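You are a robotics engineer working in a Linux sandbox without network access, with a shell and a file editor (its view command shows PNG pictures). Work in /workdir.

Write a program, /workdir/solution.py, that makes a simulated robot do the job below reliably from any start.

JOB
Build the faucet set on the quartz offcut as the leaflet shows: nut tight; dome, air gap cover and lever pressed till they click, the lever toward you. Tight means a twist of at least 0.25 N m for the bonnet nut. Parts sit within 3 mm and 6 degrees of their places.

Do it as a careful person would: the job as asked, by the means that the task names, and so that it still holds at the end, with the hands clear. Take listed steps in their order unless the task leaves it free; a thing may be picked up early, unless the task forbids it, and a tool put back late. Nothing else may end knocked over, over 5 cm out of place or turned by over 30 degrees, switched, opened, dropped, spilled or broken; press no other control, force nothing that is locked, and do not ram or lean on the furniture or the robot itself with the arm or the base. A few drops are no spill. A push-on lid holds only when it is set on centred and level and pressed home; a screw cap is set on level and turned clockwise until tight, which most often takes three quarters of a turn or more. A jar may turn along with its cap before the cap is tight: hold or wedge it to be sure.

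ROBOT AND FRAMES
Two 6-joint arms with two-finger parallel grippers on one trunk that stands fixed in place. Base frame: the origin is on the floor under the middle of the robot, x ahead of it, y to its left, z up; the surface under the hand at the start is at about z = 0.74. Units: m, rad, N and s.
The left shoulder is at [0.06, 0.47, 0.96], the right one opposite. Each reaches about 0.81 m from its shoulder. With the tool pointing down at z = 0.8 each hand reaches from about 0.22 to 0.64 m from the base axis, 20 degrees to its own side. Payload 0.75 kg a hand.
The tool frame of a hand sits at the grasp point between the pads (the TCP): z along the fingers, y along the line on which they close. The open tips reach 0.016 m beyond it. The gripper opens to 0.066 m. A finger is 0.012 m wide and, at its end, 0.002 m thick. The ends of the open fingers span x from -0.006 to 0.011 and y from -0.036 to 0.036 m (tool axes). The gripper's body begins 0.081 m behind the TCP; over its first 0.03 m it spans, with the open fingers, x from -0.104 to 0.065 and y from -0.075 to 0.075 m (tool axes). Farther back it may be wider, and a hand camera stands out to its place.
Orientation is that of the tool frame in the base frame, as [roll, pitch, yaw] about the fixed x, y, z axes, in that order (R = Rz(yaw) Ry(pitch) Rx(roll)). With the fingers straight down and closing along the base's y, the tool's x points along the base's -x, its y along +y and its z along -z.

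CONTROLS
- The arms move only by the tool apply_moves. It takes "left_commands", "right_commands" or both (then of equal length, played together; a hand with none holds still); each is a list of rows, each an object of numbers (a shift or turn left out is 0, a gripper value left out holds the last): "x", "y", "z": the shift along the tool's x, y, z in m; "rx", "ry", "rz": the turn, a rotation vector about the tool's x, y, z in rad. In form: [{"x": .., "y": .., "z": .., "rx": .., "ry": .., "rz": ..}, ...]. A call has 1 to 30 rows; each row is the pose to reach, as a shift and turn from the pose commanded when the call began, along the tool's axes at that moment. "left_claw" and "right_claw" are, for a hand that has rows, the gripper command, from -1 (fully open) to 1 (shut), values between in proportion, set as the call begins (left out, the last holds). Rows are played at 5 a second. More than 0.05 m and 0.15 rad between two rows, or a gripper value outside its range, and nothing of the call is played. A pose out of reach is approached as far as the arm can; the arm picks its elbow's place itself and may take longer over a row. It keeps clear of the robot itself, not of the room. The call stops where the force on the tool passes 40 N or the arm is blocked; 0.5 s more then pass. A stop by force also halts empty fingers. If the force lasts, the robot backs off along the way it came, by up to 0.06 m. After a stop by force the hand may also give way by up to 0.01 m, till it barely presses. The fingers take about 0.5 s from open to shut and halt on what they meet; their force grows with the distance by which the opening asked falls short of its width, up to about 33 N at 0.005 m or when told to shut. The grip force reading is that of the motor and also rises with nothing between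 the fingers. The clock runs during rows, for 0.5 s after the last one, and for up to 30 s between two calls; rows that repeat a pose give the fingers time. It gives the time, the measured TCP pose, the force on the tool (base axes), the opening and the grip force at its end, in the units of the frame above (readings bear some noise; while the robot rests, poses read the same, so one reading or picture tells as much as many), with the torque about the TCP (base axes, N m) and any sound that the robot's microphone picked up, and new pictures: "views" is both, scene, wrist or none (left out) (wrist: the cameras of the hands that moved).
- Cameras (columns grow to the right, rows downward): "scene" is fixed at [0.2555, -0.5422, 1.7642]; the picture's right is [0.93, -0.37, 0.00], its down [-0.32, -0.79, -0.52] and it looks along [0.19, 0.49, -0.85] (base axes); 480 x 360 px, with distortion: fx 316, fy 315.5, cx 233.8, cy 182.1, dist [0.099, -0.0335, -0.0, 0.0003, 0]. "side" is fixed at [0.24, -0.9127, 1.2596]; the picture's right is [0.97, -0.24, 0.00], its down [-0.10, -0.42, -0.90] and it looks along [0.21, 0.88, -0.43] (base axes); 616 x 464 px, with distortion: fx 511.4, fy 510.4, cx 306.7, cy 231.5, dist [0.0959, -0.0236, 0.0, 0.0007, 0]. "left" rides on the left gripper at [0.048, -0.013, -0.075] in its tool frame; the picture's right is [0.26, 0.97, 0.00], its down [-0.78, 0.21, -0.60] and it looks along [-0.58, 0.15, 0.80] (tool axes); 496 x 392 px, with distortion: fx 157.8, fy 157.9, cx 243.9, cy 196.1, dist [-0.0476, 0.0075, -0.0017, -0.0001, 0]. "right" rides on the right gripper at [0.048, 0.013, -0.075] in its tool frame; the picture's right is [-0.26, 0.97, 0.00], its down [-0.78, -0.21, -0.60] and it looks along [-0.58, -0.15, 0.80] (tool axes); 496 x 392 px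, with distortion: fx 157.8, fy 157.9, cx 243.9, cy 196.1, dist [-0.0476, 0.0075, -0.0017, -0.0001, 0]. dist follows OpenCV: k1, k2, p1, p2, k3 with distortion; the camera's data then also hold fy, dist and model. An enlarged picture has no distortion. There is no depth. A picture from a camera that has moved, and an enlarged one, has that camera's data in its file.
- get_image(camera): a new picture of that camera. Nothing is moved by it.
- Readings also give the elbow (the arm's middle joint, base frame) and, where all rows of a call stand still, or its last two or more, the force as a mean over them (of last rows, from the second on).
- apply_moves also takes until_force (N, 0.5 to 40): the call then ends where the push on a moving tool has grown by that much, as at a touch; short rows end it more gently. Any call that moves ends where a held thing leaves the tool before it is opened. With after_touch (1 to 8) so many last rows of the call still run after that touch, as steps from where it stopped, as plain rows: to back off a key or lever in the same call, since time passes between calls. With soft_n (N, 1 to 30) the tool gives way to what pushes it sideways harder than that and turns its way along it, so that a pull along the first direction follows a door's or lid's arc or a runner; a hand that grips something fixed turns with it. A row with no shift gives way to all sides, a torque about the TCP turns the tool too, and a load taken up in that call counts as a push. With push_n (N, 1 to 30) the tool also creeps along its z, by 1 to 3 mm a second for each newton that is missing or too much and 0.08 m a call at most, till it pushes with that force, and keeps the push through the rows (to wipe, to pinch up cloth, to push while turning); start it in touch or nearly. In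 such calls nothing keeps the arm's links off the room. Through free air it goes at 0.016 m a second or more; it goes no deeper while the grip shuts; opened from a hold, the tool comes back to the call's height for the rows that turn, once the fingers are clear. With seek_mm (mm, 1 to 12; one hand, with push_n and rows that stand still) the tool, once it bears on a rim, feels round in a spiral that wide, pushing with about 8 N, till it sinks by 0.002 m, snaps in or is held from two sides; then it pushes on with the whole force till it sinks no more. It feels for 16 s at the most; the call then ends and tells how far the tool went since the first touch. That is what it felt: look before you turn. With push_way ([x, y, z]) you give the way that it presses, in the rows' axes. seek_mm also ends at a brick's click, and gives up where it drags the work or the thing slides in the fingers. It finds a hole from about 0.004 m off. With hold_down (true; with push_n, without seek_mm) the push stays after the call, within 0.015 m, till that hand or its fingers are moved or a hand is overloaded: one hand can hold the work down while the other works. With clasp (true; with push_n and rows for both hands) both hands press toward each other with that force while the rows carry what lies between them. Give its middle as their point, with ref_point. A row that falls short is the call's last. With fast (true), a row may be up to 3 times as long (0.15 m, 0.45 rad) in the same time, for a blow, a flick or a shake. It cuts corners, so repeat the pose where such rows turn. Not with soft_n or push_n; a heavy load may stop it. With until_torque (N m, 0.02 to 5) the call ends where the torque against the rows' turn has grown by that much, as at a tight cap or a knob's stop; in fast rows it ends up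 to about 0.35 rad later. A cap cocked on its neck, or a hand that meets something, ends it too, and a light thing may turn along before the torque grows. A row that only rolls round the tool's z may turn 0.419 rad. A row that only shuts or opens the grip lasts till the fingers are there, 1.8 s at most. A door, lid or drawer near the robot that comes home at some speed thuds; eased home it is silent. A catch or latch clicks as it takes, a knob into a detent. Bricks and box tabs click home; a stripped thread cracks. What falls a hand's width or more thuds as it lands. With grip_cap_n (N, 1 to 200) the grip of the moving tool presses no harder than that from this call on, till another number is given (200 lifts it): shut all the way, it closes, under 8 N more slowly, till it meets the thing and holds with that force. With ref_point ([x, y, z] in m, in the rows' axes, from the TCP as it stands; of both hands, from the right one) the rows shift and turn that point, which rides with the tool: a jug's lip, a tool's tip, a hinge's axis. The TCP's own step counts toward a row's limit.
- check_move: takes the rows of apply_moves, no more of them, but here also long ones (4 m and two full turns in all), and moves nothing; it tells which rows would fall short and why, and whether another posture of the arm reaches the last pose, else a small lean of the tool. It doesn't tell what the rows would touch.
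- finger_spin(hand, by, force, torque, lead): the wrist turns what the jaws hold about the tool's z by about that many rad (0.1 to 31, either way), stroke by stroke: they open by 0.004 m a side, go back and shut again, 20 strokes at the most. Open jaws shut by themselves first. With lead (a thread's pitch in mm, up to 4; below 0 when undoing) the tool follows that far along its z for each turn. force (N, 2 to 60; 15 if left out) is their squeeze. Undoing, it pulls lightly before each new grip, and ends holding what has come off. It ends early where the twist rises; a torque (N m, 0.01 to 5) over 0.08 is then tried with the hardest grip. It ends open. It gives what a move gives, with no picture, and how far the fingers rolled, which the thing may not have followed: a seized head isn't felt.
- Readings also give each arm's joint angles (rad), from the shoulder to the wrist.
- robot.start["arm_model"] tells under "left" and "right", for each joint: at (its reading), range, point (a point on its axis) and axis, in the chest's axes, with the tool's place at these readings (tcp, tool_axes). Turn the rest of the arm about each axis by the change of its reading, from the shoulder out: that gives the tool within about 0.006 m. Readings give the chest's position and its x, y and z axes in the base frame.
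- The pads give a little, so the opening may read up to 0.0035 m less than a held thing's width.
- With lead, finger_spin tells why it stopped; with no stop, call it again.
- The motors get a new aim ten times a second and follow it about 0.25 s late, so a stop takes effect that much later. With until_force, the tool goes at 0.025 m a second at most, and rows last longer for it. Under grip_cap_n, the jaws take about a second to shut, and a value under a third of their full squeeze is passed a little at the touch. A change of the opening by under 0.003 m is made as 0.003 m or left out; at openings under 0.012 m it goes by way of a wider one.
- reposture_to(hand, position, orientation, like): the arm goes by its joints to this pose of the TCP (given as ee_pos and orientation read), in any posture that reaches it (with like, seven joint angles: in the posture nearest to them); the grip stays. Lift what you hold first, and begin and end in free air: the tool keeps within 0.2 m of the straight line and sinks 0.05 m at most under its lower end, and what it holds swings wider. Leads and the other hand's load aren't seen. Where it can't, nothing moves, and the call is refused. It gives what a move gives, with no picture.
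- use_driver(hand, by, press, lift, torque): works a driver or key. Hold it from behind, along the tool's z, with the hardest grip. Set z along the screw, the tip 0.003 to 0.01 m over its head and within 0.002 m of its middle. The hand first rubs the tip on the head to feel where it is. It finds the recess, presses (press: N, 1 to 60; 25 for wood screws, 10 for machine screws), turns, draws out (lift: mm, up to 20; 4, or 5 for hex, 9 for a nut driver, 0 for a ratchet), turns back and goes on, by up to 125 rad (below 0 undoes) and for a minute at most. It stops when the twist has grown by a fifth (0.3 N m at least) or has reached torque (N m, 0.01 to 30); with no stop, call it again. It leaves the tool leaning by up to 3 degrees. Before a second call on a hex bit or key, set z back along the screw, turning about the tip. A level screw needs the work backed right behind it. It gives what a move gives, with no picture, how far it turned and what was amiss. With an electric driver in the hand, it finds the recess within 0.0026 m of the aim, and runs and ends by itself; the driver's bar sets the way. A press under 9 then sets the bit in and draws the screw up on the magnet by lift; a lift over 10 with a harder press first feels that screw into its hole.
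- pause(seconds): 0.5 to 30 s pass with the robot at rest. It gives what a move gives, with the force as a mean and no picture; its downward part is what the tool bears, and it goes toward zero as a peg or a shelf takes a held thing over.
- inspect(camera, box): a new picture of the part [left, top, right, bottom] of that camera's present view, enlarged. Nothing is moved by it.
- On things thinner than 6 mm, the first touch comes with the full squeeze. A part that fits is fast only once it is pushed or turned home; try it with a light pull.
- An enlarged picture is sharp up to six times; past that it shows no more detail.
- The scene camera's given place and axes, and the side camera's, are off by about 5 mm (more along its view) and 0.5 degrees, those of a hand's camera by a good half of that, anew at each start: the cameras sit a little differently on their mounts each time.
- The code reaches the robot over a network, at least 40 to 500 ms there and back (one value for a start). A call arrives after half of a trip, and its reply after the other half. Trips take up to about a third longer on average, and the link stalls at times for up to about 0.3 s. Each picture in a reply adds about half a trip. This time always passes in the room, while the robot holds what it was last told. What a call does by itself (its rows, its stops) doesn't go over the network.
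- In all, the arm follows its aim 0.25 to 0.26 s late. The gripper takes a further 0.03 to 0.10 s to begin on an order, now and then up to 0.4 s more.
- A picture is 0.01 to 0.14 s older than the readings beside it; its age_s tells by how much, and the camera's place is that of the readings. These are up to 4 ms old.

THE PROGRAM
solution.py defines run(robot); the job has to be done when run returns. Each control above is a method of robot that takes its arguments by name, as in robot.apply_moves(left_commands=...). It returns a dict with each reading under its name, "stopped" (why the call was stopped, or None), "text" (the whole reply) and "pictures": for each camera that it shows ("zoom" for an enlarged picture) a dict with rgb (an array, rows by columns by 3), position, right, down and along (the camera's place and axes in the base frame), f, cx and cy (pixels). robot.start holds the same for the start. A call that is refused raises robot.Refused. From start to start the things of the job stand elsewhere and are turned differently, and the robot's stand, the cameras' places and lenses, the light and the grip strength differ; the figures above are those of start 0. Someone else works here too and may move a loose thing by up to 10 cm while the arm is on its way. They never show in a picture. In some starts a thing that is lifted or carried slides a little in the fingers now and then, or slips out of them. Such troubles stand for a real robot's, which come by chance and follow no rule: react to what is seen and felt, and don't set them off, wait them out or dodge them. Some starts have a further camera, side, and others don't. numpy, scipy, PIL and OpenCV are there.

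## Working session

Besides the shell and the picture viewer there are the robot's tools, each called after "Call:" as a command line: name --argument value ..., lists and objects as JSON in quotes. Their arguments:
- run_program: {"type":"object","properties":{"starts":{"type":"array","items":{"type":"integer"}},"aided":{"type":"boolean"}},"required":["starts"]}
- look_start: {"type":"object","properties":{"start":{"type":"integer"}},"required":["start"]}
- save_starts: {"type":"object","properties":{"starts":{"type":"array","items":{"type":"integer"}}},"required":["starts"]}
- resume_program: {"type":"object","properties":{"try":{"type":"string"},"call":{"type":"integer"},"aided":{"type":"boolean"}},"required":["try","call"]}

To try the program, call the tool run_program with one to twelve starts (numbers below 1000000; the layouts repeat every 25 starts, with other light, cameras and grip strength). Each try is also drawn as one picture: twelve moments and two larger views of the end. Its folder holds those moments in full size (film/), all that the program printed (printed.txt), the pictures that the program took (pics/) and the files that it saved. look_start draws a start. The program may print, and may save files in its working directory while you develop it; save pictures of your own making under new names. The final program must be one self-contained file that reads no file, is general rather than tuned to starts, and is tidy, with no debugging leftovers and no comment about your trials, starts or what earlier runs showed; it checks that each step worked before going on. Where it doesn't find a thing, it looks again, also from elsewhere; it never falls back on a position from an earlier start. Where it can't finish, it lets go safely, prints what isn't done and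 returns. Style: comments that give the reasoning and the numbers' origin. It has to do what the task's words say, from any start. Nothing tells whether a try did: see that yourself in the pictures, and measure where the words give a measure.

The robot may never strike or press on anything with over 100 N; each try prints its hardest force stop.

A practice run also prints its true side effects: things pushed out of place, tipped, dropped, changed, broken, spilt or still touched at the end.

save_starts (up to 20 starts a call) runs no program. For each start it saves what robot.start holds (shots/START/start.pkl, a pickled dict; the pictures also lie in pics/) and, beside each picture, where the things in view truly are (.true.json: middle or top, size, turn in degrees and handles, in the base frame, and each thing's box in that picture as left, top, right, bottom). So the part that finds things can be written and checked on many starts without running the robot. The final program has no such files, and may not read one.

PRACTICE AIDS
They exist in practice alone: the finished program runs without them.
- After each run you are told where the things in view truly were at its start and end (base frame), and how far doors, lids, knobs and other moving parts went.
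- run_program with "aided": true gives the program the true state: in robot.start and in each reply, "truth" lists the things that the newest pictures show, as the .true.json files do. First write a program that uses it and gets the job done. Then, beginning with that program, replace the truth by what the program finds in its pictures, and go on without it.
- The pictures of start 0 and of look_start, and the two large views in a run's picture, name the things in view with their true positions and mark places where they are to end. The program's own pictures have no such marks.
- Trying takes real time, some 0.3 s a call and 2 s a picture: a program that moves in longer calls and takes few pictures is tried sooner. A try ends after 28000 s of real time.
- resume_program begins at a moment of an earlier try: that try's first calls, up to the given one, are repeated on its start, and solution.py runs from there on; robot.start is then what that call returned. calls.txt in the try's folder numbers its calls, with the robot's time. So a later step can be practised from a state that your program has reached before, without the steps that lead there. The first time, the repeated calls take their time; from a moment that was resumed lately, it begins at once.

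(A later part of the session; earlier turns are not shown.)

```bash
cd /workdir; cat src/a_geometry.py src/b_shapes.py src/c_models.py
```

```text
from functools import lru_cache

import cv2
import numpy as np
from scipy.spatial import ConvexHull, cKDTree
from scipy.spatial.transform import Rotation

MM = 0.001
DEG = np.pi / 180
X, Y, Z = np.eye(3)


# ----------------------------------------------------------------------------
# Poses: 4x4 matrices, in metres
# ----------------------------------------------------------------------------

def rot(vector):
    vector = np.asarray(vector, float)
    return Rotation.from_rotvec(vector.reshape(-1, 3)).as_matrix().reshape(vector.shape + (3,))


def spin(axis, angles):
    """Turns by any number of angles about one unit axis."""
    angles, K = np.asarray(angles)[..., None, None], np.cross(np.eye(3), axis)
    return np.eye(3) + np.sin(angles) * K + (1 - np.cos(angles)) * (K @ K)


def rotvec(R):
    return Rotation.from_matrix(R[..., :3, :3]).as_rotvec()


def pose(p=(0, 0, 0), R=np.eye(3)):
    T = np.zeros(np.broadcast_shapes(np.shape(p)[:-1], np.shape(R)[:-2]) + (4, 4))
    T[..., :3, :3], T[..., :3, 3], T[..., 3, 3] = R, p, 1
    return T


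def inverse(T):
    R = T[..., :3, :3].swapaxes(-1, -2)
    return pose(-(R @ T[..., :3, 3:])[..., 0], R)


def apply(T, points):
    return np.asarray(points) @ T[:3, :3].T + T[:3, 3]


def moved(T, shift=(0, 0, 0), turn=(0, 0, 0)):
    """T shifted, and turned about its own origin, both along the outer axes."""
    return pose(T[..., :3, 3] + shift, rot(turn) @ T[..., :3, :3])


def orbit(T, point, turn):
    """T turned about a point, by a rotation vector."""
    return pose(point, rot(turn)) @ pose(-np.asarray(point)) @ T


def difference(A, B):
    """The shift and turn that bring B to A, as six numbers."""
    return np.r_[A[:3, 3] - B[:3, 3], rotvec(A[:3, :3] @ B[:3, :3].T)]


def norm(v):
    return np.linalg.norm(v, axis=-1)


def unit(v):
    v = np.asarray(v, float)
    return v / np.maximum(norm(v)[..., None], 1e-12)


def wrap(angle):
    return (angle + np.pi) % (2 * np.pi) - np.pi


def bearing(v):
    return np.arctan2(v[..., 1], v[..., 0])


def swing(a, b):
    """The smallest turn, as a rotation vector, that brings direction a to b."""
    axis = np.cross(a, b)
    if norm(axis) < 1e-9:
        return np.pi * unit(np.cross(a, [0.6, 0.8, 0.1])) * (np.dot(a, b) < 0)
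    return unit(axis) * np.arctan2(norm(axis), np.dot(a, b))


def angle_between(a, b):
    return np.arccos(np.clip(np.sum(unit(a) * unit(b), -1), -1, 1))


# ----------------------------------------------------------------------------
# Solids: what a camera can see of them and what a hand can bump into
# ----------------------------------------------------------------------------

def spaced(a, b, step):
    """Points about a step apart along the line from a to b."""
    n = max(1, int(round(norm(b - a) / step)))
    return a + (b - a) * ((np.arange(n) + 0.5) / n)[:, None]


def edge_rows(points, tangent, normal_a, normal_b, crease):
    """Edge samples: place, direction, both faces' normals, and how plainly the
    edge shows where it isn't part of the outline (0 to 1)."""
    columns = [np.broadcast_to(c, points.shape) for c in (points, tangent, normal_a, normal_b)]
    return np.column_stack(columns + [np.full(len(points), float(crease))])


def transformed(table, T):
    """A table of a place and directions to each row, moved by T."""
    table = table.copy()
    for k in range(0, table.shape[1] - 2, 3):
        table[:, k:k + 3] = table[:, k:k + 3] @ T[:3, :3].T
    table[:, :3] += T[:3, 3]
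    return table


class Turned:
    """A solid of revolution. The profile lists (radius, height[, crease]) in
    mm with the material on its left; one that doesn't end on the axis closes
    on itself."""

    def __init__(self, material, profile, at=(0, 0, 0), axis=Z, step=2 * MM):
        self.material = material
        self.frame = pose(np.array(at) * MM, rot(swing(Z, unit(axis))))
        closed = profile[0][0] > 0
        crease = [p[2] if len(p) > 2 else 0 for p in profile]
        corners = np.array([p[:2] for p in profile], float) * MM
        self.a = corners if closed else corners[:-1]
        self.b = np.roll(corners, -1, 0)[:len(self.a)]
        flat = unit(self.b - self.a)[:, ::-1] * [1, -1]
        self.radius = norm(corners).max()

        def ring(r, z, count, phase=0.0):
            t = (np.arange(count) + phase) * 2 * np.pi / count
            return np.column_stack([r * np.cos(t), r * np.sin(t), np.full(count, z)])

        edges, skin = [], []
        for i, (r, z) in enumerate(corners):
            if r > 0:
                n = max(16, int(2 * np.pi * r / step))
                edges.append(edge_rows(ring(r, z, n), ring(1, 0, n, n / 4), ring(*flat[i - 1], n),
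                                       ring(*flat[i], n), crease[i]))
        for a, b, normal in zip(self.a, self.b, flat):
            # 64 facets keep the outline within 0.12 % of the radius.
            for r, z in spaced(a, b, step) if abs(normal[0]) > 0.05 else ():
                edges.append(edge_rows(ring(r, z, 64), ring(*unit(b - a), 64), ring(*normal, 64, -0.5),
                                       ring(*normal, 64, 0.5), 0))
            for r, z in spaced(a, b, 1.5 * step):
                n = max(4, int(2 * np.pi * r / (1.5 * step)))
                skin.append(np.hstack([ring(r, z, n), ring(*normal, n)]))
        self.edges, self.skin = transformed(np.vstack(edges), self.frame), transformed(np.vstack(skin), self.frame)
        self.middle = self.frame[:3, 3]

    def hit(self, origin, rays):
        """The multiple of each ray at which it first meets the solid."""
        o, d = (origin - self.middle) @ self.frame[:3, :3], rays @ self.frame[:3, :3]
        rise = self.b[:, 1] - self.a[:, 1]
        rise = np.where(np.abs(rise) < 2e-5, 2e-5, rise)     # a flat face as a very blunt cone
        slope = (self.b[:, 0] - self.a[:, 0]) / rise
        r0, dr = self.a[:, 0] + slope * (o[2] - self.a[:, 1]), slope * d[:, 2:]
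        A = (d[:, :2] ** 2).sum(1)[:, None] - dr ** 2
        B = (d[:, :2] @ o[:2])[:, None] - r0 * dr
        square = B * B - A * (o[:2] @ o[:2] - r0 ** 2)
        root, A = np.sqrt(np.maximum(square, 0)), np.where(A == 0, 1e-18, A)
        best = np.full(len(d), np.inf)
        for t in (-B - root) / A, (-B + root) / A:
            along = (o[2] + t * d[:, 2:] - self.a[:, 1]) / rise
            best = np.minimum(best, np.where((square >= 0) & (along >= 0) & (along <= 1) & (t > 0), t, np.inf).min(1))
        return best


class Hull:
    """The convex hull of corners given in mm."""

    def __init__(self, material, corners, crease=1.0, step=2 * MM):
        self.material = material
        hull = ConvexHull(np.array(corners, float) * MM)
        self.corners = hull.points[hull.vertices]
        self.planes = np.unique(hull.equations.round(7) + 0.0, axis=0)
        self.middle = self.corners.mean(0)
        self.radius = norm(self.corners - self.middle).max()
        edges, skin = [], []
        for i, (facet, neighbours) in enumerate(zip(hull.simplices, hull.neighbors)):
            normal = hull.equations[i, :3]
            for k, j in enumerate(neighbours):
                bend = angle_between(normal, hull.equations[j, :3])
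                if j > i and bend > 1e-3:
                    a, b = hull.points[np.delete(facet, k)]
                    edges.append(edge_rows(spaced(a, b, step), unit(b - a), normal, hull.equations[j, :3],
                                           crease * (bend > 30 * DEG)))
            a, b, c = hull.points[facet]
            for u, v in zip(spaced(a, b, 1.5 * step), spaced(c, b, 1.5 * step * norm(b - c) / norm(b - a))):
                line = spaced(u, v, 1.5 * step)
                skin.append(np.hstack([line, np.broadcast_to(normal, line.shape)]))
        self.edges, self.skin = np.vstack(edges), np.vstack(skin)

    def hit(self, origin, rays):
        rate = rays @ self.planes[:, :3].T
        t = -(self.planes[:, :3] @ origin + self.planes[:, 3]) / np.where(rate == 0, 1e-18, rate)
        enter, leave = np.where(rate < 0, t, -np.inf).max(1), np.where(rate >= 0, t, np.inf).min(1)
        return np.where((enter <= leave) & (enter > 0), enter, np.inf)


def block(material, xs, ys, zs, **options):
    return Hull(material, [(x, y, z) for x in xs for y in ys for z in zs], **options)


def rod(material, radius, start, end):
    way = np.subtract(end, start)
    return Turned(material, [(0, 0), (radius, 0), (radius, norm(way)), (0, norm(way))], start, way)


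class Placed:
    """A solid at a pose."""

    def __init__(self, solid, T):
        self.solid, self.T, self.material, self.radius = solid, T, solid.material, solid.radius
        self.middle = apply(T, solid.middle)
        self.edges, self.skin = transformed(solid.edges, T), transformed(solid.skin, T)

    def hit(self, origin, rays):
        return self.solid.hit(apply(inverse(self.T), origin), rays @ self.T[:3, :3])


class Shape:
    """Solids that move as one."""

    def __init__(self, *solids):
        self.solids = solids
        self.edges = np.vstack([s.edges for s in solids])
        self.skin = np.vstack([s.skin for s in solids])
        self.materials = np.concatenate([[s.material] * len(s.skin) for s in solids])
        self.edge_materials = np.concatenate([[s.material] * len(s.edges) for s in solids])
        self.hull = self.edges[ConvexHull(self.edges[:, :3]).vertices, :3]
        self.middle = (self.hull.min(0) + self.hull.max(0)) / 2
        self.radius = norm(self.hull - self.middle).max()
        points = np.vstack([self.edges[:, :3], self.skin[:, :3]])
        self.cloud = points[np.unique(np.floor(points / (3 * MM)), axis=0, return_index=True)[1]]

    def hit(self, T, origin, rays):
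        origin, rays = (origin - T[:3, 3]) @ T[:3, :3], rays @ T[:3, :3]
        best, directions = np.full(len(rays), np.inf), unit(rays)
        for solid in self.solids:
            to = solid.middle - origin
            near = np.flatnonzero(to @ to - (directions @ to) ** 2 < solid.radius ** 2)
            if len(near):
                best[near] = np.minimum(best[near], solid.hit(origin, rays[near]))
        return best


def gap(hulls, T, points, limit=0.04):
    """About how far the nearest point lies outside convex solids at the pose T."""
    local = apply(inverse(T), points)
    corners = np.vstack([hull.corners for hull in hulls])
    for k in range(3):
        local = local[(local[:, k] > corners[:, k].min() - limit) & (local[:, k] < corners[:, k].max() + limit)]
    for hull in hulls:
        near = local[norm(local - hull.middle) < hull.radius + limit]
        if len(near):
            limit = min(limit, (hull.planes[:, :3] @ near.T + hull.planes[:, 3:]).max(0).min())
    return limit


def unhidden(eye, points, scene):
    """Which points can be seen from the eye past a list of (shape, pose)."""
    clear = np.ones(len(points), bool)
    for shape, T in scene:
        clear[clear] = shape.hit(T, eye, points[clear] - eye) > 1
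    return clear




# ----------------------------------------------------------------------------
# The kit, in mm, as measured in enlarged pictures. A part's frame has its
# origin on the axis at the bottom, z up, and its front (tube, key, handle,
# nozzle) toward -x: the way it stands in the finished set.
# ----------------------------------------------------------------------------

FINE = 1.5 * MM

BASE_RING = Shape(Turned("chrome", [(21.9, 0, 0.7), (29, 0, 0.7), (29, 5), (26.8, 9.8, 1), (21.9, 9.8, 1)], step=FINE))
BEARING_RING = Shape(Turned("white", [(21.9, 0, 1), (27, 0, 1), (27, 3.2, 0.3), (26.2, 4), (22.9, 4, 0.3),
                                      (21.9, 3, 1)], step=FINE))
SPOUT = Shape(Turned("chrome", [(22, 0, 0.5), (27, 0, 1), (27, 48, 1), (22, 48, 1)]),
              rod("chrome", 10, (-25, 0, 20.4), (-167, 0, 73)), rod("chrome", 10, (-164, 0, 75), (-180, 0, 64)),
              Turned("chrome", [(0, 44.7), (11, 44.7, 1), (11, 64, 0.5), (0, 64)], at=(-180, 0, 0)))
CARTRIDGE = Shape(Turned("blue", [(0, 0), (15.9, 0, 0.5), (17.35, 1.5), (17.35, 35.3, 0.7), (15.4, 36.6, 0.3),
                                  (12.45, 36.6, 0.7), (12.45, 53.7, 0.7), (10.5, 55.2, 0.3), (0, 55.2)], step=FINE),
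                  block("white", (-4.4, 4.4), (-4.4, 4.4), (55.2, 73), step=FINE),
                  Hull("red", [(x, side * y, z) for x in (-20.5, -17) for side in (1, -1)
                               for y, z in ((0.8, 12), (2.6, 16), (2.6, 24.5))], step=FINE))
NUT = Shape(Turned("brass", [(22, 0, 1), (26.35, 0, 1), (26.35, 24, 1), (13, 24, 1), (13, 20, 0.5), (22, 20)],
                   step=FINE))
DOME = Shape(Turned("chrome", [(22, 0, 1), (26.2, 0, 1), (26.2, 8), (24.1, 11.5), (21, 13.2), (13.2, 14.2, 1),
                               (13.2, 0, 0.3)], step=FINE))
LEVER = Shape(Turned("chrome", [(0, 0), (19.5, 0, 1), (19.5, 19), (16, 24.6, 1), (0, 24.6)]),
              Hull("chrome", [(x, y, z - d) for x, z in ((-17, 21.2), (-97, 34)) for y in (-8.1, 8.1) for d in (0, 6)]))
COVER = Shape(Turned("chrome", [(0, 44), (19.5, 44), (19.5, 0, 1), (22.5, 0, 1), (22.5, 46), (20.1, 52, 1), (0, 52)]))
PUMP = Shape(Turned("white", [(0, 0), (3.1, 0), (5.6, 2.5), (5.6, 44.5), (0, 44.5)], step=FINE),
             Turned("chrome", [(0, 44.5), (12.9, 44.5, 1), (12.9, 59, 1), (5.1, 59, 0.7), (5.1, 75, 0.7),
                               (12.9, 75, 1), (12.9, 88), (11.4, 89.5, 1), (0, 89.5)], step=FINE),
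             rod("chrome", 3.5, (-12, 0, 84), (-60, 0, 82)), rod("chrome", 3.3, (-59, 0, 83), (-66, 0, 74)))

# The slab with what is fixed to it: the faucet body, the air gap's stub and
# the soap flange. The origin is on the body's axis in the slab's top face.
SIDE = 95
SLAB = Shape(block("quartz", (-60, 60), (-140, 140), (-30, 0), step=4 * MM),
             Turned("brass", [(0, 0), (21.1, 0, 1), (21.1, 17.9, 1), (21.1, 20.1, 1), (21.1, 46.9, 1), (21.1, 49.1, 1),
                              (21.1, 74.5), (19.6, 76, 0.7), (19, 76, 0.7), (17.8, 74.8, 0.5), (17.8, 51), (0, 51)]),
             Turned("white", [(0, 0), (24, 0, 1), (24, 3, 0.5), (18.6, 3, 1), (18.6, 39, 0.5), (15.5, 42, 0.3),
                              (0, 42)], at=(0, SIDE, 0)),
             Turned("chrome", [(0, 0), (19.4, 0, 1), (19.4, 14, 1), (8.7, 14, 1), (6, 11.5, 1), (6, 1), (0, 1)],
                    at=(0, -SIDE, 0)))


def peg(x, y, radius, height):
    return Turned("wood", [(0, -55), (radius, -55, 0.5), (radius, height - 55, 1), (0, height - 55)], (x, y, 0),
                  step=3 * MM)


# The kit board under the slab, with its stands, in the slab's frame.
BOARD_X, BOARD_Y, BOARD_TOP, TABLE_TOP, TABLE_EDGE = (-150, 170), (-440, 440), -55.5, -67.5, -290
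BOARD = Shape(block("wood", BOARD_X, BOARD_Y, (TABLE_TOP, BOARD_TOP), step=8 * MM))
STANDS = Shape(peg(70, 215, 20.5, 33), peg(70, 395, 11.5, 44), peg(120, -215, 16, 5), peg(120, -215, 5, 18),
               peg(120, -300, 16, 43), *(peg(-75, y, r, h) for y in (215, 300, 385) for r, h in ((24, 7), (20, 11))))
# The leaflet leans back on its easel behind the board; this takes in both, with room to spare.
LEAFLET = Shape(Hull("white", [(x, y, z) for x, z in ((198, -67), (345, 200), (400, -67)) for y in (-245, 195)],
                     step=6 * MM))


# ----------------------------------------------------------------------------
# The gripper, in mm along the tool's axes, from the task's figures and from
# pictures that one hand took of the other
# ----------------------------------------------------------------------------

WIDEST = 0.066
# Cuts through a finger: z, the span in x, and the span in y beyond half the opening.
FINGER_CUTS = [(16, (-1.3, 8.4), (0.2, 1.9)), (-20, (-13.6, 16.5), (3.3, 15.6)), (-36, (-24, 20), (4, 22)),
               (-52, (-33, 30), (5, 26)), (-75, (-26, 21), (6, 25))]
PAD = np.array([3.5, 0, 8]) * MM       # the middle of a fingertip's solid end
PINCH = np.array([5, 0, 13]) * MM      # where the tapered fingers bear on a part


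@lru_cache(maxsize=64)
def fingers(opening_mm, cuts=len(FINGER_CUTS)):
    return Shape(*(Hull("black", [(x, side * (opening_mm / 2 + y), z) for z, xs, ys in pair for x in xs for y in ys],
                        crease=0, step=(1 if cuts == 2 else 6) * MM)
                   for side in (1, -1) for pair in zip(FINGER_CUTS, FINGER_CUTS[1:cuts])))


@lru_cache(maxsize=2)
def palm(camera_side):
    """The rail, the wrist, the hand camera on its stalk and the bracket opposite."""
    coarse = dict(step=10 * MM)
    return Shape(block("black", (-30, 20), (-75, 75), (-105, -75), **coarse),
                 block("black", (-34, 30), (-35, 35), (-215, -105), **coarse),
                 block("black", (20, 65), (-2 * camera_side, 32 * camera_side), (-96, -68), **coarse),
                 block("black", (-125, -30), (-26, 26), (-148, -92), **coarse))
```

```bash
cd /workdir; cat src/d_vision.py src/e_arm.py
```

```text
# ----------------------------------------------------------------------------
# Pictures, and fitting a solid's edges to them
# ----------------------------------------------------------------------------

def sample(image, pixels):
    """The image's values at pixels (..., 2), interpolated."""
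    flat = pixels.reshape(-1, 2).astype(np.float32)
    padded = np.vstack([flat, np.zeros((-len(flat) % 512 or 512, 2), np.float32)]).reshape(-1, 512, 2)
    values = cv2.remap(image, padded, None, cv2.INTER_LINEAR, borderMode=cv2.BORDER_REPLICATE)
    return values.reshape(-1, *image.shape[2:])[:len(flat)].reshape(pixels.shape[:-1] + image.shape[2:])


class Picture:
    """An enlarged (hence undistorted) picture. Its pose has x to the right, y
    down and z along the view; `scene` lists what may hide other things."""

    def __init__(self, data):
        self.rgb = data["rgb"]
        self.f, self.centre = data["f"], np.array([data["cx"], data["cy"]])
        self.size = np.array(self.rgb.shape[1::-1])
        axes = np.column_stack([data["right"], data["down"], data["along"]])
        self.T = pose(data["position"], Rotation.from_matrix(axes).as_matrix())
        self.scene = []
        # Ratios make contrast independent of the exposure. Shadows change only
        # the first of the three tones, so the two colour tones count for more.
        smooth = cv2.GaussianBlur(self.rgb.astype(np.float32), (0, 0), 1.1) + 12
        mix = np.float32([[1 / 3, 1 / 3, 1 / 3], [1, 0, -1], [-0.5, 1, -0.5]])
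        self.tones = np.log(smooth) @ mix.T
        level = cv2.GaussianBlur(smooth, (0, 0), 5)
        self.dx, self.dy = (cv2.Sobel(smooth, cv2.CV_32F, i, 1 - i, scale=1 / 8) / level @ mix.T * np.float32([1, 1.5, 1.5])
                            for i in (1, 0))

    @property
    def eye(self):
        return self.T[:3, 3]

    def project(self, points):
        local = (points - self.eye) @ self.T[:3, :3]
        return self.centre + self.f * local[..., :2] / np.maximum(local[..., 2:], 1e-4)

    def rays(self, pixels):
        flat = (pixels - self.centre) / self.f
        return np.concatenate([flat, np.ones_like(flat[..., :1])], -1) @ self.T[:3, :3].T

    def inside(self, pixels, border=2):
        return np.all((pixels > border) & (pixels < self.size - 1 - border), -1)

    def contour(self, shape, T, limit=500):
        """The shape's visible edges: points, pixels, unit normals in the
        picture (outward on the outline), weights and rows in shape.edges."""
        E = shape.edges
        to_eye = (self.eye - T[:3, 3]) @ T[:3, :3] - E[:, :3]
        front_a, front_b = (np.einsum("ij,ij->i", to_eye, E[:, k:k + 3]) > 0 for k in (6, 9))
        weight = np.where(front_a != front_b, np.maximum(E[:, 12], 0.7), E[:, 12] * front_a)
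        rows = np.flatnonzero(weight > 0)
        rows = rows[self.inside(self.project(apply(T, E[rows, :3])))]
        rows = rows[::1 + len(rows) // (2 * limit)]
        outward = unit(E[rows, 6:9] + E[rows, 9:12]) @ T[:3, :3].T
        points = apply(T, E[rows, :3])
        # Lifted off its own surface, so that this can't hide it.
        clear = unhidden(self.eye, points + 0.2 * MM * outward + 0.5 * MM * unit(self.eye - points),
                         [(shape, T)] + self.scene)
        rows, points, outward = rows[clear], points[clear], outward[clear]
        pixels = self.project(points)
        along = unit(self.project(points + 1e-4 * E[rows, 3:6] @ T[:3, :3].T) - pixels)
        normals = along[:, ::-1] * [1, -1]
        flipped = np.einsum("ij,ij->i", normals, self.project(points + 1e-4 * outward) - pixels) < 0
        return points, pixels, np.where(flipped[:, None], -normals, normals), weight[rows], rows

    def edges_across(self, pixels, normals, reach):
        """Along each normal, the offsets of the edges that run square to it,
        and their strengths from 0 to 1."""
        offsets = np.arange(-reach - 1, reach + 2)
        at = pixels[:, None] + offsets[:, None] * normals[:, None]
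        dx, dy = sample(self.dx, at), sample(self.dy, at)
        nx, ny = normals[:, 0, None, None], normals[:, 1, None, None]
        across, along = norm(dx * nx + dy * ny), norm(dy * nx - dx * ny)
        before, here, after = across[:, :-2], across[:, 1:-1], across[:, 2:]
        peak = (here >= before) & (here > after) & self.inside(at[:, 1:-1], 1)
        # Grain gives about 0.005 a pixel, chrome's side against the board 0.02.
        square = np.maximum(here - 2 * along[:, 1:-1], 0)
        strength = peak * square / (here + 0.02)
        fraction = 0.5 * (before - after) / np.minimum(before - 2 * here + after, -1e-9)
        keep = np.argsort(-strength, 1)[:, :6]
        return (np.take_along_axis(offsets[1:-1] + np.clip(fraction, -0.5, 0.5), keep, 1),
                np.take_along_axis(strength, keep, 1))

    def motion(self, points, normals, pivot):
        """Pixels along the normals for a small shift and turn about the pivot."""
        local = (points - self.eye) @ self.T[:3, :3]
        g = np.column_stack([normals, -np.einsum("ij,ij->i", normals, local[:, :2]) / local[:, 2]])
        g = (g * self.f / local[:, 2:]) @ self.T[:3, :3].T
        return np.hstack([g, np.cross(points - pivot, g)])

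    def support(self, shape, T, width=1.5):
        """How much of the shape's contour lies on edges (0 to 1), and how many
        samples of it are in sight."""
        _, pixels, normals, weight, _ = self.contour(shape, T)
        if len(pixels) < 8:
            return 0.0, len(pixels)
        offsets, strength = self.edges_across(pixels, normals, int(3 * width))
        found = (strength * np.exp(-0.5 * (offsets / width) ** 2)).max(1)
        return float(found @ weight / weight.sum()), len(pixels)

    def align(self, shape, T, reach):
        """T, shifted across the view by up to so many pixels to put its contour on edges."""
        _, pixels, normals, weight, _ = self.contour(shape, T, 150)
        if not len(pixels):
            return T
        shifts = np.mgrid[-reach:reach + 1:2, -reach:reach + 1:2].reshape(2, -1).T
        at = pixels + shifts[:, None]
        dx, dy = (sample(cv2.GaussianBlur(d, (0, 0), 1.5), at) for d in (self.dx, self.dy))
        nx, ny = normals[:, :1], normals[:, 1:]
        across, along = norm(dx * nx + dy * ny), norm(dy * nx - dx * ny)
        best = shifts[np.argmax(((across - along) / (across + along + 0.015) * self.inside(at)) @ weight)]
        return moved(T, self.T[:3, :2] @ best * ((apply(T, shape.middle) - self.eye) @ self.T[:3, 2]) / self.f)


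def doubt(shift, turn):
    """Information matrix for standard deviations (a number or one an axis)."""
    return np.diag(1 / np.r_[np.broadcast_to(shift, 3), np.broadcast_to(turn, 3)] ** 2)


def fit(pictures, shape, T, prior, widths=(8, 4, 2, 1.2), expected=None):
    """Moves the pose T till the shape's contours lie on the pictures' edges.

    Each contour point is drawn to the edges near it, within a width (pixels)
    that shrinks round by round; the prior ties the pose to the expected one.
    Returns the pose and its information matrix.
    """
    expected = T if expected is None else expected
    information = prior
    for width in widths:
        parts = []
        for picture in pictures:
            points, pixels, normals, weight, _ = picture.contour(shape, T)
            if len(points):
                # Neighbouring samples share their errors: a picture counts as 60 of them.
                parts.append((picture.motion(points, normals, T[:3, 3]), weight * min(1, 60 / weight.sum()),
                              *picture.edges_across(pixels, normals, int(2.5 * width) + 2)))
        if not parts:
            break
        J, weight, offsets, strength = (np.concatenate(column) for column in zip(*parts))
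        away, step = difference(T, expected), np.zeros(6)
        for w in np.linspace(width, max(0.55 * width, 1.0), 6):
            pull = strength ** 2 * np.exp(-0.5 * ((offsets - (J @ step)[:, None]) / w) ** 2)
            total = pull.sum(1)
            trust = weight * total / (total + 0.12) / (0.5 * w) ** 2
            information = prior + J.T @ (trust[:, None] * J)
            step = np.linalg.solve(information, J.T @ (trust * (pull * offsets).sum(1) / (total + 1e-9)) - prior @ away)
        T = moved(T, step[:3], step[3:])
    return T, information




# ----------------------------------------------------------------------------
# An arm's kinematics, in a frame at its shoulder. The joints are waist,
# shoulder, elbow, forearm roll, wrist pitch and tool roll, with the right
# arm's signs for both arms.
# ----------------------------------------------------------------------------

# From robot.start["arm_model"]: the upper arm runs 0.3 m with a 0.06 m crank.
UPPER, CRANK, FOREARM, HAND = np.hypot(0.3, 0.06), np.arctan2(0.06, 0.3), 0.3, 0.1997
# Joint stiffness (N m a rad), from the lag and the force read in pressing on the table.
STIFFNESS = np.array([43.0, 265, 227, 78, 37, 10.4])
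PARKED = np.array([0, -0.45, 1.95, 0, 1.5, 0])      # straight ahead, drawn in, fingers down


def links(q):
    """For joint angles (..., 6): the joints' points and axes, and the tool's pose."""
    waist = spin(Z, q[..., 0])
    fore = waist @ spin(Y, q[..., 1] + q[..., 2])
    rolled = fore @ spin(Z, q[..., 3])
    hand = rolled @ spin(Y, q[..., 4]) @ spin(Z, q[..., 5])
    elbow = UPPER * (waist @ spin(Y, q[..., 1] + CRANK))[..., 2]
    wrist = elbow + FOREARM * fore[..., 2]
    points = [0 * elbow, 0 * elbow, elbow, wrist, wrist, wrist]
    axes = [waist[..., 2], waist[..., 1], waist[..., 1], fore[..., 2], rolled[..., 1], hand[..., 2]]
    return np.stack(points, -2), np.stack(axes, -2), pose(wrist + HAND * hand[..., 2], hand)


def angles(T):
    """Joint angles for tool poses (..., 4, 4), elbow up and wrist bent down."""
    wrist = T[..., :3, 3] - HAND * T[..., :3, 2]
    bend = np.arccos(np.clip((norm(wrist) ** 2 - UPPER ** 2 - FOREARM ** 2) / (2 * UPPER * FOREARM), -1, 1))
    lean = np.arctan2(norm(wrist[..., :2]), wrist[..., 2]) - np.arctan2(
        FOREARM * np.sin(bend), UPPER + FOREARM * np.cos(bend))
    M = (spin(Z, bearing(wrist)) @ spin(Y, lean + bend)).swapaxes(-1, -2) @ T[..., :3, :3]
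    return np.stack([bearing(wrist), lean - CRANK, bend + CRANK, bearing(M[..., 2]),
                     np.arccos(np.clip(M[..., 2, 2], -1, 1)), np.arctan2(M[..., 2, 1], -M[..., 2, 0])], -1)


def pointing(azimuth, tilt, roll=0.0):
    """The tool's axes with the fingers leaning from straight down toward an azimuth."""
    return spin(Z, azimuth) @ spin(Y, np.pi - np.asarray(tilt)) @ spin(Z, roll)


def leverage(q):
    """Each joint's torque (N m) from the arm's weight, taken as 0.8 kg at the
    elbow, at the wrist and in the middle of the hand."""
    points, axes, T = links(q)
    wrist = points[..., 3, :]
    torque = np.zeros(q.shape)
    for place, joints in (points[..., 2, :], 2), (wrist, 3), ((wrist + T[..., :3, 3]) / 2, 5):
        torque[..., :joints] += np.sum(axes * np.cross(place[..., None, :] - points, -7.85 * Z), -1)[..., :joints]
    return torque


def awkwardness(q):
    """A cost for postures: nothing in the easy range, endless out of bounds.

    The bounds keep 0.1 rad inside the joints' ranges, and away from the
    stretched elbow and the straight wrist, where the arm moves erratically.
    """
    low, easy_low = np.array([[-1.6, -1.2, 0.68, -2.6, 0.22, -2.95], [-1.4, -0.9, 1.05, -1.2, 0.55, -2.5]])
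    high, easy_high = np.array([[1.6, 1.12, 2.75, 2.6, 2.09, 2.95], [1.4, 0.95, 2.4, 1.2, 1.85, 2.5]])
    excess = np.maximum(np.maximum((easy_low - q) / (easy_low - low), (q - easy_high) / (high - easy_high)), 0)
    return np.where(excess.max(-1) > 1, np.inf, (excess ** 2).sum(-1))


# ----------------------------------------------------------------------------
# An arm. All poses outside this class are in the slab's frame.
# ----------------------------------------------------------------------------

class Arm:
    """One arm, moved by its joint angles.

    Two kinds of error are taken out here. The readings are off the truth by
    what `terms` holds, which is found from pictures of the slab and of the
    fingertips. And each joint lags behind its aim, by an amount that depends
    on the way it last moved.
    """

    # The terms: the shoulder's place and turn; offsets of the five joints after
    # the waist; sag of four joints (rad a N m); the camera's shift and turn on
    # its mount. Their spreads follow the task's figures for these errors.
    SPREAD = np.r_[0.1, 0.1, 0.01, 0.004, 0.004, 0.2, 0.008, 0.008, 0.045, 0.045, 0.045,
                   0.0005, 0.0012, 0.003, 0.005, [0.003] * 3, [0.005] * 3]

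    def __init__(self, robot, side):
        self.robot, self.side = robot, side
        start = robot.start
        self.root = pose(np.add(start["chest position"], start["arm_model"][side]["point"][1]))
        self.lens = start["pictures"][side]
        self.take(start)
        self.mount = inverse(self.root @ self.read) @ Picture(self.lens).T
        self.palm = palm(np.sign(self.mount[1, 3]))
        self.aim, self.spring, self.grip = self.read, np.zeros(6), WIDEST
        self.sightings, self.tips = [], None
        self.assume(np.eye(4))

    def take(self, reply):
        self.reply = reply
        self.read = inverse(self.root) @ pose(
            reply[self.side + "_ee_pos"], Rotation.from_euler("xyz", reply[self.side + "_orientation"]).as_matrix())
        self.q, self.width = angles(self.read), reply[self.side + "_width"]

    # Calibration

    def assume(self, slab):
        """Starts the calibration from a rough pose of the slab in the base frame."""
        self.expected = np.r_[difference(inverse(slab) @ self.root, np.eye(4)), np.zeros(15)]
        self.terms, self.sightings = self.expected, []
        self.covariance = np.diag(self.SPREAD ** 2)

    @property
    def base(self):
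        return pose(self.terms[:3], rot(self.terms[3:6]))

    @staticmethod
    def slack(q, terms):
        """True joint angles less those read."""
        return np.r_[0, terms[6:11]] + np.r_[0, terms[11:15], 0] * leverage(q)

    def tool(self, q=None, terms=None):
        """Where the tool truly is at these readings."""
        q, terms = self.q if q is None else q, self.terms if terms is None else terms
        return pose(terms[:3], rot(terms[3:6])) @ links(q + self.slack(q, terms))[2]

    def seat(self, terms):
        """The camera in the tool's frame."""
        return moved(self.mount, terms[15:18], terms[18:])

    def camera(self, q=None):
        return self.tool(q) @ self.seat(self.terms)

    def joints(self, T):
        """The readings at which the tool truly is at T."""
        true = angles(inverse(self.base) @ T)
        return true - self.slack(true - self.slack(true, self.terms), self.terms)

    def learn(self, picture, T, information, tips=False):
        """Adds a fitted pose of the slab (or of the fingertips) and solves for the terms anew."""
        # What the terms leave unexplained: about 0.4 mm and 0.1 degrees at the camera.
        lever = np.eye(6)
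        lever[:3, 3:] = np.cross(np.eye(3), T[:3, 3] - picture.eye).T
        covariance = np.linalg.inv(information) + lever @ np.linalg.inv(doubt(0.4 * MM, 0.002)) @ lever.T
        sighting = picture.q, inverse(picture.T) @ T, np.linalg.cholesky(np.linalg.inv(covariance)).T
        if tips:
            self.tips = sighting
        else:
            self.sightings.append(sighting)

        def misfits(terms):
            rows = [self.tips[2] @ difference(self.seat(terms) @ self.tips[1], np.eye(4))]
            if self.sightings:
                q, seen, scale = map(np.array, zip(*self.sightings))
                slab = self.tool(q, terms) @ self.seat(terms) @ seen
                rows.extend((scale @ np.hstack([slab[:, :3, 3], rotvec(slab)])[..., None])[..., 0])
            return np.array(rows)

        prior = np.diag(self.SPREAD ** -2.0)
        for robust in False, False, True, True:
            misfit = misfits(self.terms)
            J = np.array([(misfits(self.terms + 1e-6 * e) - misfit).ravel() / 1e-6 for e in np.eye(21)]).T
            # A picture that was fitted wrongly loses its say.
            weight = np.repeat(1 / (1 + robust * (norm(misfit) / 4) ** 4), 6)
            self.covariance = np.linalg.inv(prior + J.T @ (weight[:, None] * J))
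            self.terms = self.terms - self.covariance @ (J.T @ (weight * misfit.ravel())
                                                         + prior @ (self.terms - self.expected))

    # Moving

    @staticmethod
    def lag(q, way):
        """Aim less reading for joints that have just moved the given way (rad):
        friction and uncompensated weight, measured over moves in free air."""
        torque = leverage(q)
        half = np.array([0.003, 0.007, 0.010, 0.004, 0.0045, 0.007]) + np.abs(torque) * [0, 0.0005, 0, 0, 0, 0]
        return way * half - torque * [0, 0.0021, 0.002, 0, 0.003, 0]

    def synchronise(self):
        """Makes the commanded pose, from which all rows count, a known one."""
        self.aim, self.spring = self.read, np.zeros(6)
        T = self.root @ self.aim
        self.take(self.robot.reposture_to(hand=self.side, position=T[:3, 3].tolist(),
                                          orientation=Rotation.from_matrix(T[:3, :3]).as_euler("xyz").tolist()))

    def play(self, aims, opening=None, **options):
        """Plays commanded tool poses as rows. Returns why it stopped, or None."""
        if opening is not None:
            self.grip = opening
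            options[self.side + "_claw"] = float(np.clip(1 - 2 * opening / WIDEST, -1, 1))
        for first in range(0, len(aims), 30):
            batch = aims[first:first + 30]
            rows = inverse(self.aim) @ batch
            options[self.side + "_commands"] = [dict(zip(("x", "y", "z", "rx", "ry", "rz"), row)) for row in
                                                np.hstack([rows[:, :3, 3], rotvec(rows)]).tolist()]
            self.take(self.robot.apply_moves(**options))
            # After a stop the robot takes the measured pose for the commanded one.
            self.aim = batch[-1]
            if self.reply["stopped"]:
                self.aim, self.spring = self.read, np.zeros(6)
                break
        return self.reply["stopped"]

    def follow(self, corners, speed=0.2, force=(0, 0, 0), rest=0, **options):
        """Goes through the given readings, along straight lines in joint space.

        The joints are springs: aiming past a pose by just their deflections
        gives the tool a chosen force there (N) without tipping it.
        """
        q, aim = self.q, angles(self.aim)
        # More than twice the friction is a push on something, which isn't to build up.
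        lag, path = np.clip(aim - q - self.spring, self.lag(q, -2), self.lag(q, 2)), []
        for corner in corners:
            step = corner - q
            way = np.sign(step)
            # A joint that already pulls harder than expected keeps its pull over
            # a small step; one that hardly has to move isn't reversed.
            gap = self.lag(corner, way) - lag
            lag = lag + gap * np.clip(np.abs(step) / np.where(gap * way > 0, 0.0015, 0.04), 0, 1)
            self.spring = self.deflection(corner, force)
            goal = corner + lag + self.spring
            probe = links(np.linspace(aim, goal, 9))[2]
            turns = norm(rotvec(inverse(probe[:-1]) @ probe[1:]))
            # Five rows a second; a row may turn 0.15 rad.
            count = 8 * max(norm(np.diff(probe[:, :3, 3], axis=0)).max() * 5 / speed, turns.max() / min(0.13, speed))
            path.extend(np.linspace(aim, goal, 1 + max(1, int(np.ceil(count))))[1:])
            q, aim = corner, goal
        return self.play(links(np.array(path + [aim] * rest))[2], **options)

    def deflection(self, q, force):
        points, axes, T = links(q)
        return np.cross(axes, apply(T, PAD) - points) @ (force @ self.base[:3, :3]) / STIFFNESS

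    def line(self, T):
        """Readings along the straight way from here to T, a centimetre or 6 degrees apart."""
        here = self.tool()
        way = difference(T, here)
        steps = np.linspace(0, 1, 2 + int(max(norm(way[:3]) / 0.01, norm(way[3:]) / 0.1)))[1:, None]
        return self.joints(moved(here, steps * way[:3], steps * way[3:]))

    def settle(self, T, within=1 * MM, tries=5):
        """Repeats a move till the tool is at T; upright, twice the error is allowed."""
        for _ in range(tries):
            if norm(difference(T, self.tool()) * [1, 1, 0.5, 0.05, 0.05, 0.05]) < within:
                return True
            self.follow([self.joints(T)], speed=0.04, rest=1)
        return False

    def set_grip(self, opening, rows=3, **options):
        self.play(np.array([self.aim] * rows), opening, **options)

    # Seeing

    def look(self, point, radius):
        """An enlarged picture round a point, posed by the calibration."""
        x = apply(inverse(self.camera()), point)
        flat = x[:2] / max(x[2], 0.01)
        k1, k2 = self.lens["dist"][:2]
        square = min(flat @ flat, 4)
        size = np.array(self.lens["rgb"].shape[1::-1])
        middle = flat * (1 + k1 * square + k2 * square ** 2) * self.lens["f"] + [self.lens["cx"], self.lens["cy"]]
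        # Past six times there is no more detail.
        half = size * np.clip(radius / norm(x) * (1 + square) ** 0.75 * self.lens["f"] / size[1], 1 / 12, 1 / 2)
        middle = np.clip(middle, half, size - half)
        box = np.r_[middle - half, middle + half].round().astype(int).tolist()
        picture = Picture(self.robot.inspect(camera=self.side, box=box)["pictures"]["zoom"])
        # The joints creep on at rest, so the picture's own place is the latest reading.
        self.read = pose((inverse(self.root) @ picture.T @ inverse(self.mount))[:3, 3], self.read[:3, :3])
        picture.q = self.q = angles(self.read)
        picture.T = self.camera()
        picture.scene = [(fingers(round(self.width / MM)), self.tool())]
        return picture
```

```bash
cd /workdir; cat src/f_parts.py src/g_plan.py
```

```text
# ----------------------------------------------------------------------------
# The parts: where they go and how they can be held
# ----------------------------------------------------------------------------

YAWS = np.arange(-165, 181, 15) * DEG
TILTS = np.array([-45, -30, -15, 0, 12, 22, 30, 37, 44, 51, 58, 70, 90, 110]) * DEG


def floor(points):
    """The height of the board or the table under each point."""
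    x, y = points[..., 0] / MM, points[..., 1] / MM
    on_board = (x > BOARD_X[0]) & (x < BOARD_X[1]) & (y > BOARD_Y[0]) & (y < BOARD_Y[1])
    return np.where(on_board, BOARD_TOP, TABLE_TOP) * MM


def raised(T, height):
    return moved(T, np.asarray(height)[..., None] * Z)


class Part:
    """A loose part. Lengths are given in mm.

    seat: its origin's place in the finished set.
    entry, clear: the heights of its origin at which it meets what it fits on,
        and at which it passes over everything there.
    holds: bands that the fingers can close on, as (height, radius, how far the
        fingertips may reach below the part's bottom).
    """

    def __init__(self, name, shape, seat, entry, holds, clear=None, facing=None, press=4, weight=0, centre=(0, 0, 0)):
        self.name, self.shape, self.facing, self.press = name, shape, facing, press
        self.seat, self.entry, self.clear = pose(np.array(seat) * MM), entry * MM, (clear or entry) * MM
        self.weight, self.centre = weight, np.array(centre) * MM
        self.T, self.mounted = None, False

        grasps = []
        for height, radius, under in holds:
            for tilt in TILTS:
                # The grip's middle lies between the fingertip's lowest corner
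                # and the pad's middle, as far up as the room below allows.
                corner = np.array([np.interp(tilt, [-0.1, 0.1], FINGER_CUTS[0][1]), 0, FINGER_CUTS[0][0]]) * MM
                depth = (corner - PAD) @ [np.sin(tilt), 0, np.cos(tilt)]
                share = min(1, (height + under) * MM / max(depth, 1e-6))
                pad = corner + share * (PAD - corner)
                for yaw in YAWS:
                    R = pointing(yaw, tilt)
                    G = pose(height * MM * Z - R @ pad, R)
                    opening = min(round(2 * radius) + 16, round(WIDEST / MM))
                    # Neither open nor shut may the fingers touch another bit of the part.
                    rest = shape.cloud[(norm(shape.cloud[:, :2]) > (radius + 0.8) * MM)]
                    room = min(gap(fingers(w).solids + palm(1).solids + palm(-1).solids, G, rest, 6 * MM)
                               for w in (round(2 * radius), opening))
                    if room > 1.5 * MM:
                        cost = max(0, 1 - room / (6 * MM)) + 0.6 * (1 - share) + 0.4 * (tilt < 0)
                        grasps.append((G, pad, 2 * radius * MM, opening * MM, max(0, share * depth - height * MM), cost))
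        self.grasps, self.pads, self.widths, self.openings, self.unders, self.costs = map(np.array, zip(*grasps))

    @property
    def middle(self):
        return apply(self.T, self.shape.middle)

    @property
    def lift(self):
        """How far it has to rise to be off any stand that it may be on."""
        return 0.05 if self.shape is SPOUT else 0.03

    def rest(self):
        """The way it stands or lies by itself on a flat top: poses over the origin."""
        turns = {SPOUT: [rot(-15.2 * DEG * Y)], PUMP: [rot(side * 98 * DEG * X) for side in (1, -1)]}
        poses = [pose(R=R) for R in turns.get(self.shape, [np.eye(3)])]
        return [moved(T, -np.r_[apply(T, self.shape.middle)[:2], apply(T, self.shape.hull)[:, 2].min()]) for T in poses]


def kit():
    """The parts in the leaflet's order."""
    thin = [(2, 27, 4), (2, 27, 0)]
    return [
        Part("base ring", BASE_RING, (0, 0, 0), 76, [(4, 29, 3), (4, 29, -0.5)]),
        Part("lower bearing ring", BEARING_RING, (0, 0, 9.8), 76, thin),
        Part("spout", SPOUT, (0, 0, 13.8), 76, [(45, 27, 0)], facing="swivels", press=15, weight=2, centre=(-60, 0, 38)),
        Part("upper bearing ring", BEARING_RING, (0, 0, 61.8), 76, thin),
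        Part("cartridge", CARTRIDGE, (0, 0, 51), 76, [(49, 12.45, 0), (28, 17.35, 0)], facing="keyed", press=12,
             weight=0.4, centre=(0, 0, 28)),
        Part("nut", NUT, (0, 0, 74), 86, [(16, 26.35, 0)], clear=124),
        Part("dome", DOME, (0, 0, 90.5), 106, [(6, 26.2, -1)], clear=124, press=20),
        Part("lever", LEVER, (0, 0, 105), 124, [(16, 19.5, -2)], facing="keyed", press=20, weight=0.8, centre=(-18, 0, 17)),
        Part("air gap cover", COVER, (0, SIDE, 3), 42, [(40, 22.5, 0), (30, 22.5, 0)], press=20, weight=0.5,
             centre=(0, 0, 30)),
        Part("soap pump", PUMP, (0, -SIDE, -30.5), 14, [(84, 12.9, 0), (55, 12.9, 0)], facing="swivels", press=10,
             weight=0.5, centre=(-3, 0, 62))]


# ----------------------------------------------------------------------------
# The workplace: what stands in the way, ways round it, and plans to bring a
# part to its seat
# ----------------------------------------------------------------------------

class Trouble(Exception):
    """A step didn't work out; the part has to be looked for again."""


class Workplace:
    def __init__(self, robot):
        self.robot = robot
        self.arms = [Arm(robot, "left"), Arm(robot, "right")]
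        self.parts = kit()
        self.held, self.hold = None, None       # the part in a hand, and its pose in the tool's frame

    def scene(self, without=None):
        """Everything solid, as (shape, pose)."""
        fixed = [(shape, np.eye(4)) for shape in (SLAB, STANDS, LEAFLET)]
        return fixed + [(part.shape, part.T) for part in self.parts if part.T is not None and part is not without]

    def cloud(self, without=None):
        return np.vstack([apply(T, shape.cloud) for shape, T in self.scene(without)])

    @staticmethod
    def headroom(arm, tools, opening=WIDEST):
        """How far the lowest corner of the hand is above the board or the table."""
        corners = np.vstack([fingers(round(opening / MM)).hull[::12], arm.palm.hull[::4]]
                            + [hull.corners for hull in arm.palm.solids + fingers(round(opening / MM), 2).solids])
        points = corners @ tools[..., :3, :3].swapaxes(-1, -2) + tools[..., None, :3, 3]
        return (points[..., 2] - floor(points)).min(-1)

    @staticmethod
    def room(arm, tool, cloud, opening=WIDEST, limit=0.04):
        """How far the hand is from the nearest point of the cloud."""
        return gap(fingers(round(opening / MM)).solids + arm.palm.solids, tool, cloud, limit)

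    def travel(self, arm, goal, **options):
        """Goes to a posture, raising the arm at the shoulder as far as it takes
        to pass over everything."""
        for other in self.arms:
            if other is not arm and np.abs(other.q - PARKED).max() > 0.1 and np.abs(goal - PARKED).max() > 0:
                self.travel(other, PARKED)
        cloud = self.cloud(self.held)
        tree = cKDTree(cloud)

        def clearances(q):
            tools = arm.tool(q)
            room = np.minimum([self.room(arm, tool, cloud, arm.grip) for tool in tools], self.headroom(arm, tools))
            if self.held and arm.grip < WIDEST:
                points = np.array([apply(tool @ self.hold, self.held.shape.cloud[::5]) for tool in tools])
                room = np.minimum(room, np.minimum(tree.query(points, distance_upper_bound=0.05)[0],
                                                   points[..., 2] - floor(points)).min(1))
            return room

        # The ends may be tight; elsewhere 25 mm cover the lag and corners cut.
        ends = np.array([arm.q, goal])
        tight, places = clearances(ends), arm.tool(ends)[:, :3, 3]
        routes = []
        for height in -1, 0.06, 0.11, 0.16, 0.21, 0.27:
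            tops = ends.copy()
            tops[:, 1] -= np.maximum(height - places[:, 2], 0) / norm((places - arm.base[:3, 3])[:, :2])
            corners = np.array([ends[0], tops[0], tops[1], ends[1]])
            q = np.vstack([np.linspace(a, b, 2 + int(np.abs((b - a) * [1, 1, 1, 0.4, 0.4, 0.4]).max() / 0.025))
                           for a, b in zip(corners, corners[1:])])
            away = norm(arm.tool(q)[:, None, :3, 3] - places)
            shortfall = (np.minimum((tight - 3 * MM + 0.25 * away).min(1), 25 * MM) - clearances(q)).max()
            routes.append((shortfall, [c for before, c in zip(corners, corners[1:]) if np.any(c != before)]))
            if shortfall <= 0:
                break
        if arm.follow(min(routes, key=lambda route: route[0])[1] or [goal], **options):
            raise Trouble("the arm was stopped on its way")

    def viewpoints(self, arm, point, distances, slants=(0, 20, 40, 55)):
        """Postures, best first, from which the hand camera sees a point past its
        fingers: it does along the tool's z."""
        azimuth = bearing(point - arm.base[:3, 3])
        distance, slant, turn, roll = (grid.ravel() for grid in np.meshgrid(
            distances, np.array(slants) * DEG, np.arange(-90, 91, 30) * DEG, [0, -0.8, 0.8]))
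        R = pointing(azimuth + turn, slant - 0.1, roll)
        eyes = point - distance[:, None] * (R @ unit([-0.1, 0, 1]))
        tools = pose(eyes - R @ arm.mount[:3, 3], R)
        q = arm.joints(tools)
        cost = awkwardness(q) + 0.1 * np.abs(turn) + 0.1 * np.abs(roll) + distance
        cloud = self.cloud(self.held)
        for k in np.argsort(cost):
            if (np.isfinite(cost[k]) and self.headroom(arm, tools[k]) > 0.04 and self.room(arm, tools[k], cloud) > 0.035
                    and unhidden(eyes[k], point[None], [(LEAFLET, np.eye(4))])[0]):
                yield q[k]

    def stagings(self, part):
        """Free places to set a part down for a new grip: near the middle of each
        arm's reach, and between the two, where the other arm can take over."""
        tree = cKDTree(self.cloud(part)[:, :2])
        spots = np.array([(x, y, 0) for x in (-205, -100, -40, 20) for y in range(-400, 401, 40)]) * MM
        spots[:, 2] = floor(spots)
        body = inverse(self.arms[1].root) @ pose(), self.arms[1].base
        poses = []
        for anchor in (0.34, 0), (0.42, 0.3), (0.42, -0.3):
            anchor = apply(body[1] @ body[0], np.r_[anchor, 0])
            found = 0
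            for spot in spots[np.argsort(norm((spots - anchor)[:, :2]))]:
                free = []
                for T in (pose(spot, spin(Z, yaw)) @ rest for rest in part.rest() for yaw in YAWS):
                    points = apply(T, part.shape.cloud[::7])
                    low = points[points[:, 2] < spot[2] + 14 * MM]
                    margin = low[:, None] + 8 * MM * np.array([X, -X, Y, -Y])
                    if (tree.query(points[:, :2])[0].min() > 25 * MM and np.all(floor(margin) == spot[2])
                            and low[:, 0].min() > TABLE_EDGE * MM + 0.03):
                        free.append(T)
                poses += free
                found += bool(free)
                if found == 2:
                    break
        return poses

    def plan(self, part, shunned=()):
        """The first leg (arm, grasp's index, where to, whether that is the seat)
        of the cheapest way to the seat, with up to two stops for a new grip.

        Reach is worked out for all grasps at all places at once. Collisions take
        longer, so only the plan in the lead is checked for them, till one stays
        in the lead.
        """
        yaws = [0] if part.facing == "keyed" else YAWS
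        seats = [part.seat @ pose(R=spin(Z, yaw)) for yaw in yaws]
        sites = np.array([part.T] + seats + self.stagings(part))
        final = np.arange(1, 1 + len(seats))
        # A part is let go just high enough for the fingertips to stay clear.
        drop = np.where(part.unders > 0, part.unders + MM, 0) * (np.arange(len(sites)) > 0)[:, None]
        tools = raised(sites[:, None] @ part.grasps, drop)
        rise = np.full(len(sites), part.lift)
        rise[final] = part.clear - part.seat[2, 3] + 12 * MM
        # Round parts give the same tool pose many times over; each is judged once.
        keys = (tools.reshape(-1, 16) @ np.sin(np.arange(16) ** 2)).round(7)
        _, first, same = np.unique(keys, return_index=True, return_inverse=True)
        same = same.reshape(tools.shape[:2])
        low, high = tools.reshape(-1, 4, 4)[first], raised(tools, rise[:, None]).reshape(-1, 4, 4)[first]
        effort = np.array([awkwardness(arm.joints(low)) + awkwardness(arm.joints(high)) for arm in self.arms]) / 2
        for arm, row in zip(self.arms, effort):
            reached = np.isfinite(row)
            row[reached] += np.where(self.headroom(arm, low[reached], part.openings.max()) > -0.7 * MM, 0, np.inf)
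        cost = effort[:, same] + part.costs / 2 + 0.4 * angle_between(tools[..., :3, 2], -Z) ** 2
        # A pinch hardly resists turning about the line between the fingertips.
        offset = part.centre - (part.grasps[:, :3, :3] @ part.pads[..., None])[..., 0] - part.grasps[:, :3, 3]
        twist = part.weight * (sites[:, 2, :3] @ np.cross(part.grasps[:, :3, 1], offset).T)
        cost += (twist / 0.015) ** 2
        cost[:, 0] += 4 * tools[0, :, 2, 1] ** 2       # the fingers come down best when they close level
        for a, grasp in shunned:
            cost[a, 0] += 1.5 * (norm(rotvec(inverse(tools[0]) @ grasp)) < 20 * DEG)
        if part.facing == "swivels":
            cost[:, final] += (0.8 * (np.abs(yaws) > 0.01) + 0.4 * np.abs(yaws))[:, None]

        # What the part will rest on is left out: the fingertips are meant to come close to it.
        cloud = self.cloud(part)
        aside = norm(cloud[:, :2] - part.seat[:2, 3])
        tree = cKDTree(cloud[(aside > 0.035) & (cloud[:, 2] > MM)])
        cloud = cloud[(aside > 0.05) | (cloud[:, 2] > max(part.seat[2, 3], 0) + MM)]
        for s in final:
            cost[:, s] += np.inf if tree.query(apply(sites[s], part.shape.cloud))[0].min() < 8 * MM else 0

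        checked = set()
        while True:
            legs = self.cheapest(cost, final)
            if legs is None:
                raise Trouble(f"no grip brings the {part.name} to its seat")
            fresh = {(a, same[s, g]): g for a, g, *ends in legs for s in ends if (a, same[s, g]) not in checked}
            if not fresh:
                self.legs = legs, sites, cost
                a, g, _, s = legs[0]
                return self.arms[a], g, sites[s], s in final
            for (a, k), g in fresh.items():
                near = cloud[norm(cloud - apply(low[k], -0.08 * Z)) < 0.2]
                room = min(self.room(self.arms[a], raised(low[k], h), near, w, 6 * MM)
                           for h, w in ((0, part.widths[g]), (0, part.openings[g]), (0.015, part.openings[g]),
                                        (0.035, part.openings[g])))
                cost[a, same == k] += np.inf if room < -0.5 * MM else 3 * (1 - room / (6 * MM)) ** 2
            checked |= set(fresh)

    @staticmethod
    def cheapest(cost, final):
        """Legs (arm, grasp, from, to) for costs by arm, site and grasp; site 0 is the start."""
        best, least = None, np.inf
        resting, history = np.r_[0, np.full(cost.shape[1] - 1, np.inf)], []
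        for _ in range(3):
            taking = resting[:, None] + cost
            origin = taking.argmin(1)
            arriving = (taking.min(1)[:, None] + cost + 2).transpose(1, 0, 2).reshape(cost.shape[1], -1)
            history.append((origin, arriving.argmin(1)))
            resting = arriving.min(1)
            if resting[final].min() < least:
                site, least, best = final[resting[final].argmin()], resting[final].min(), []
                for origin, choice in reversed(history):
                    a, g = divmod(choice[site], cost.shape[2])
                    best.insert(0, (a, g, origin[a, g], site))
                    site = origin[a, g]
            resting[:final[-1] + 1] = np.inf
        return best
```

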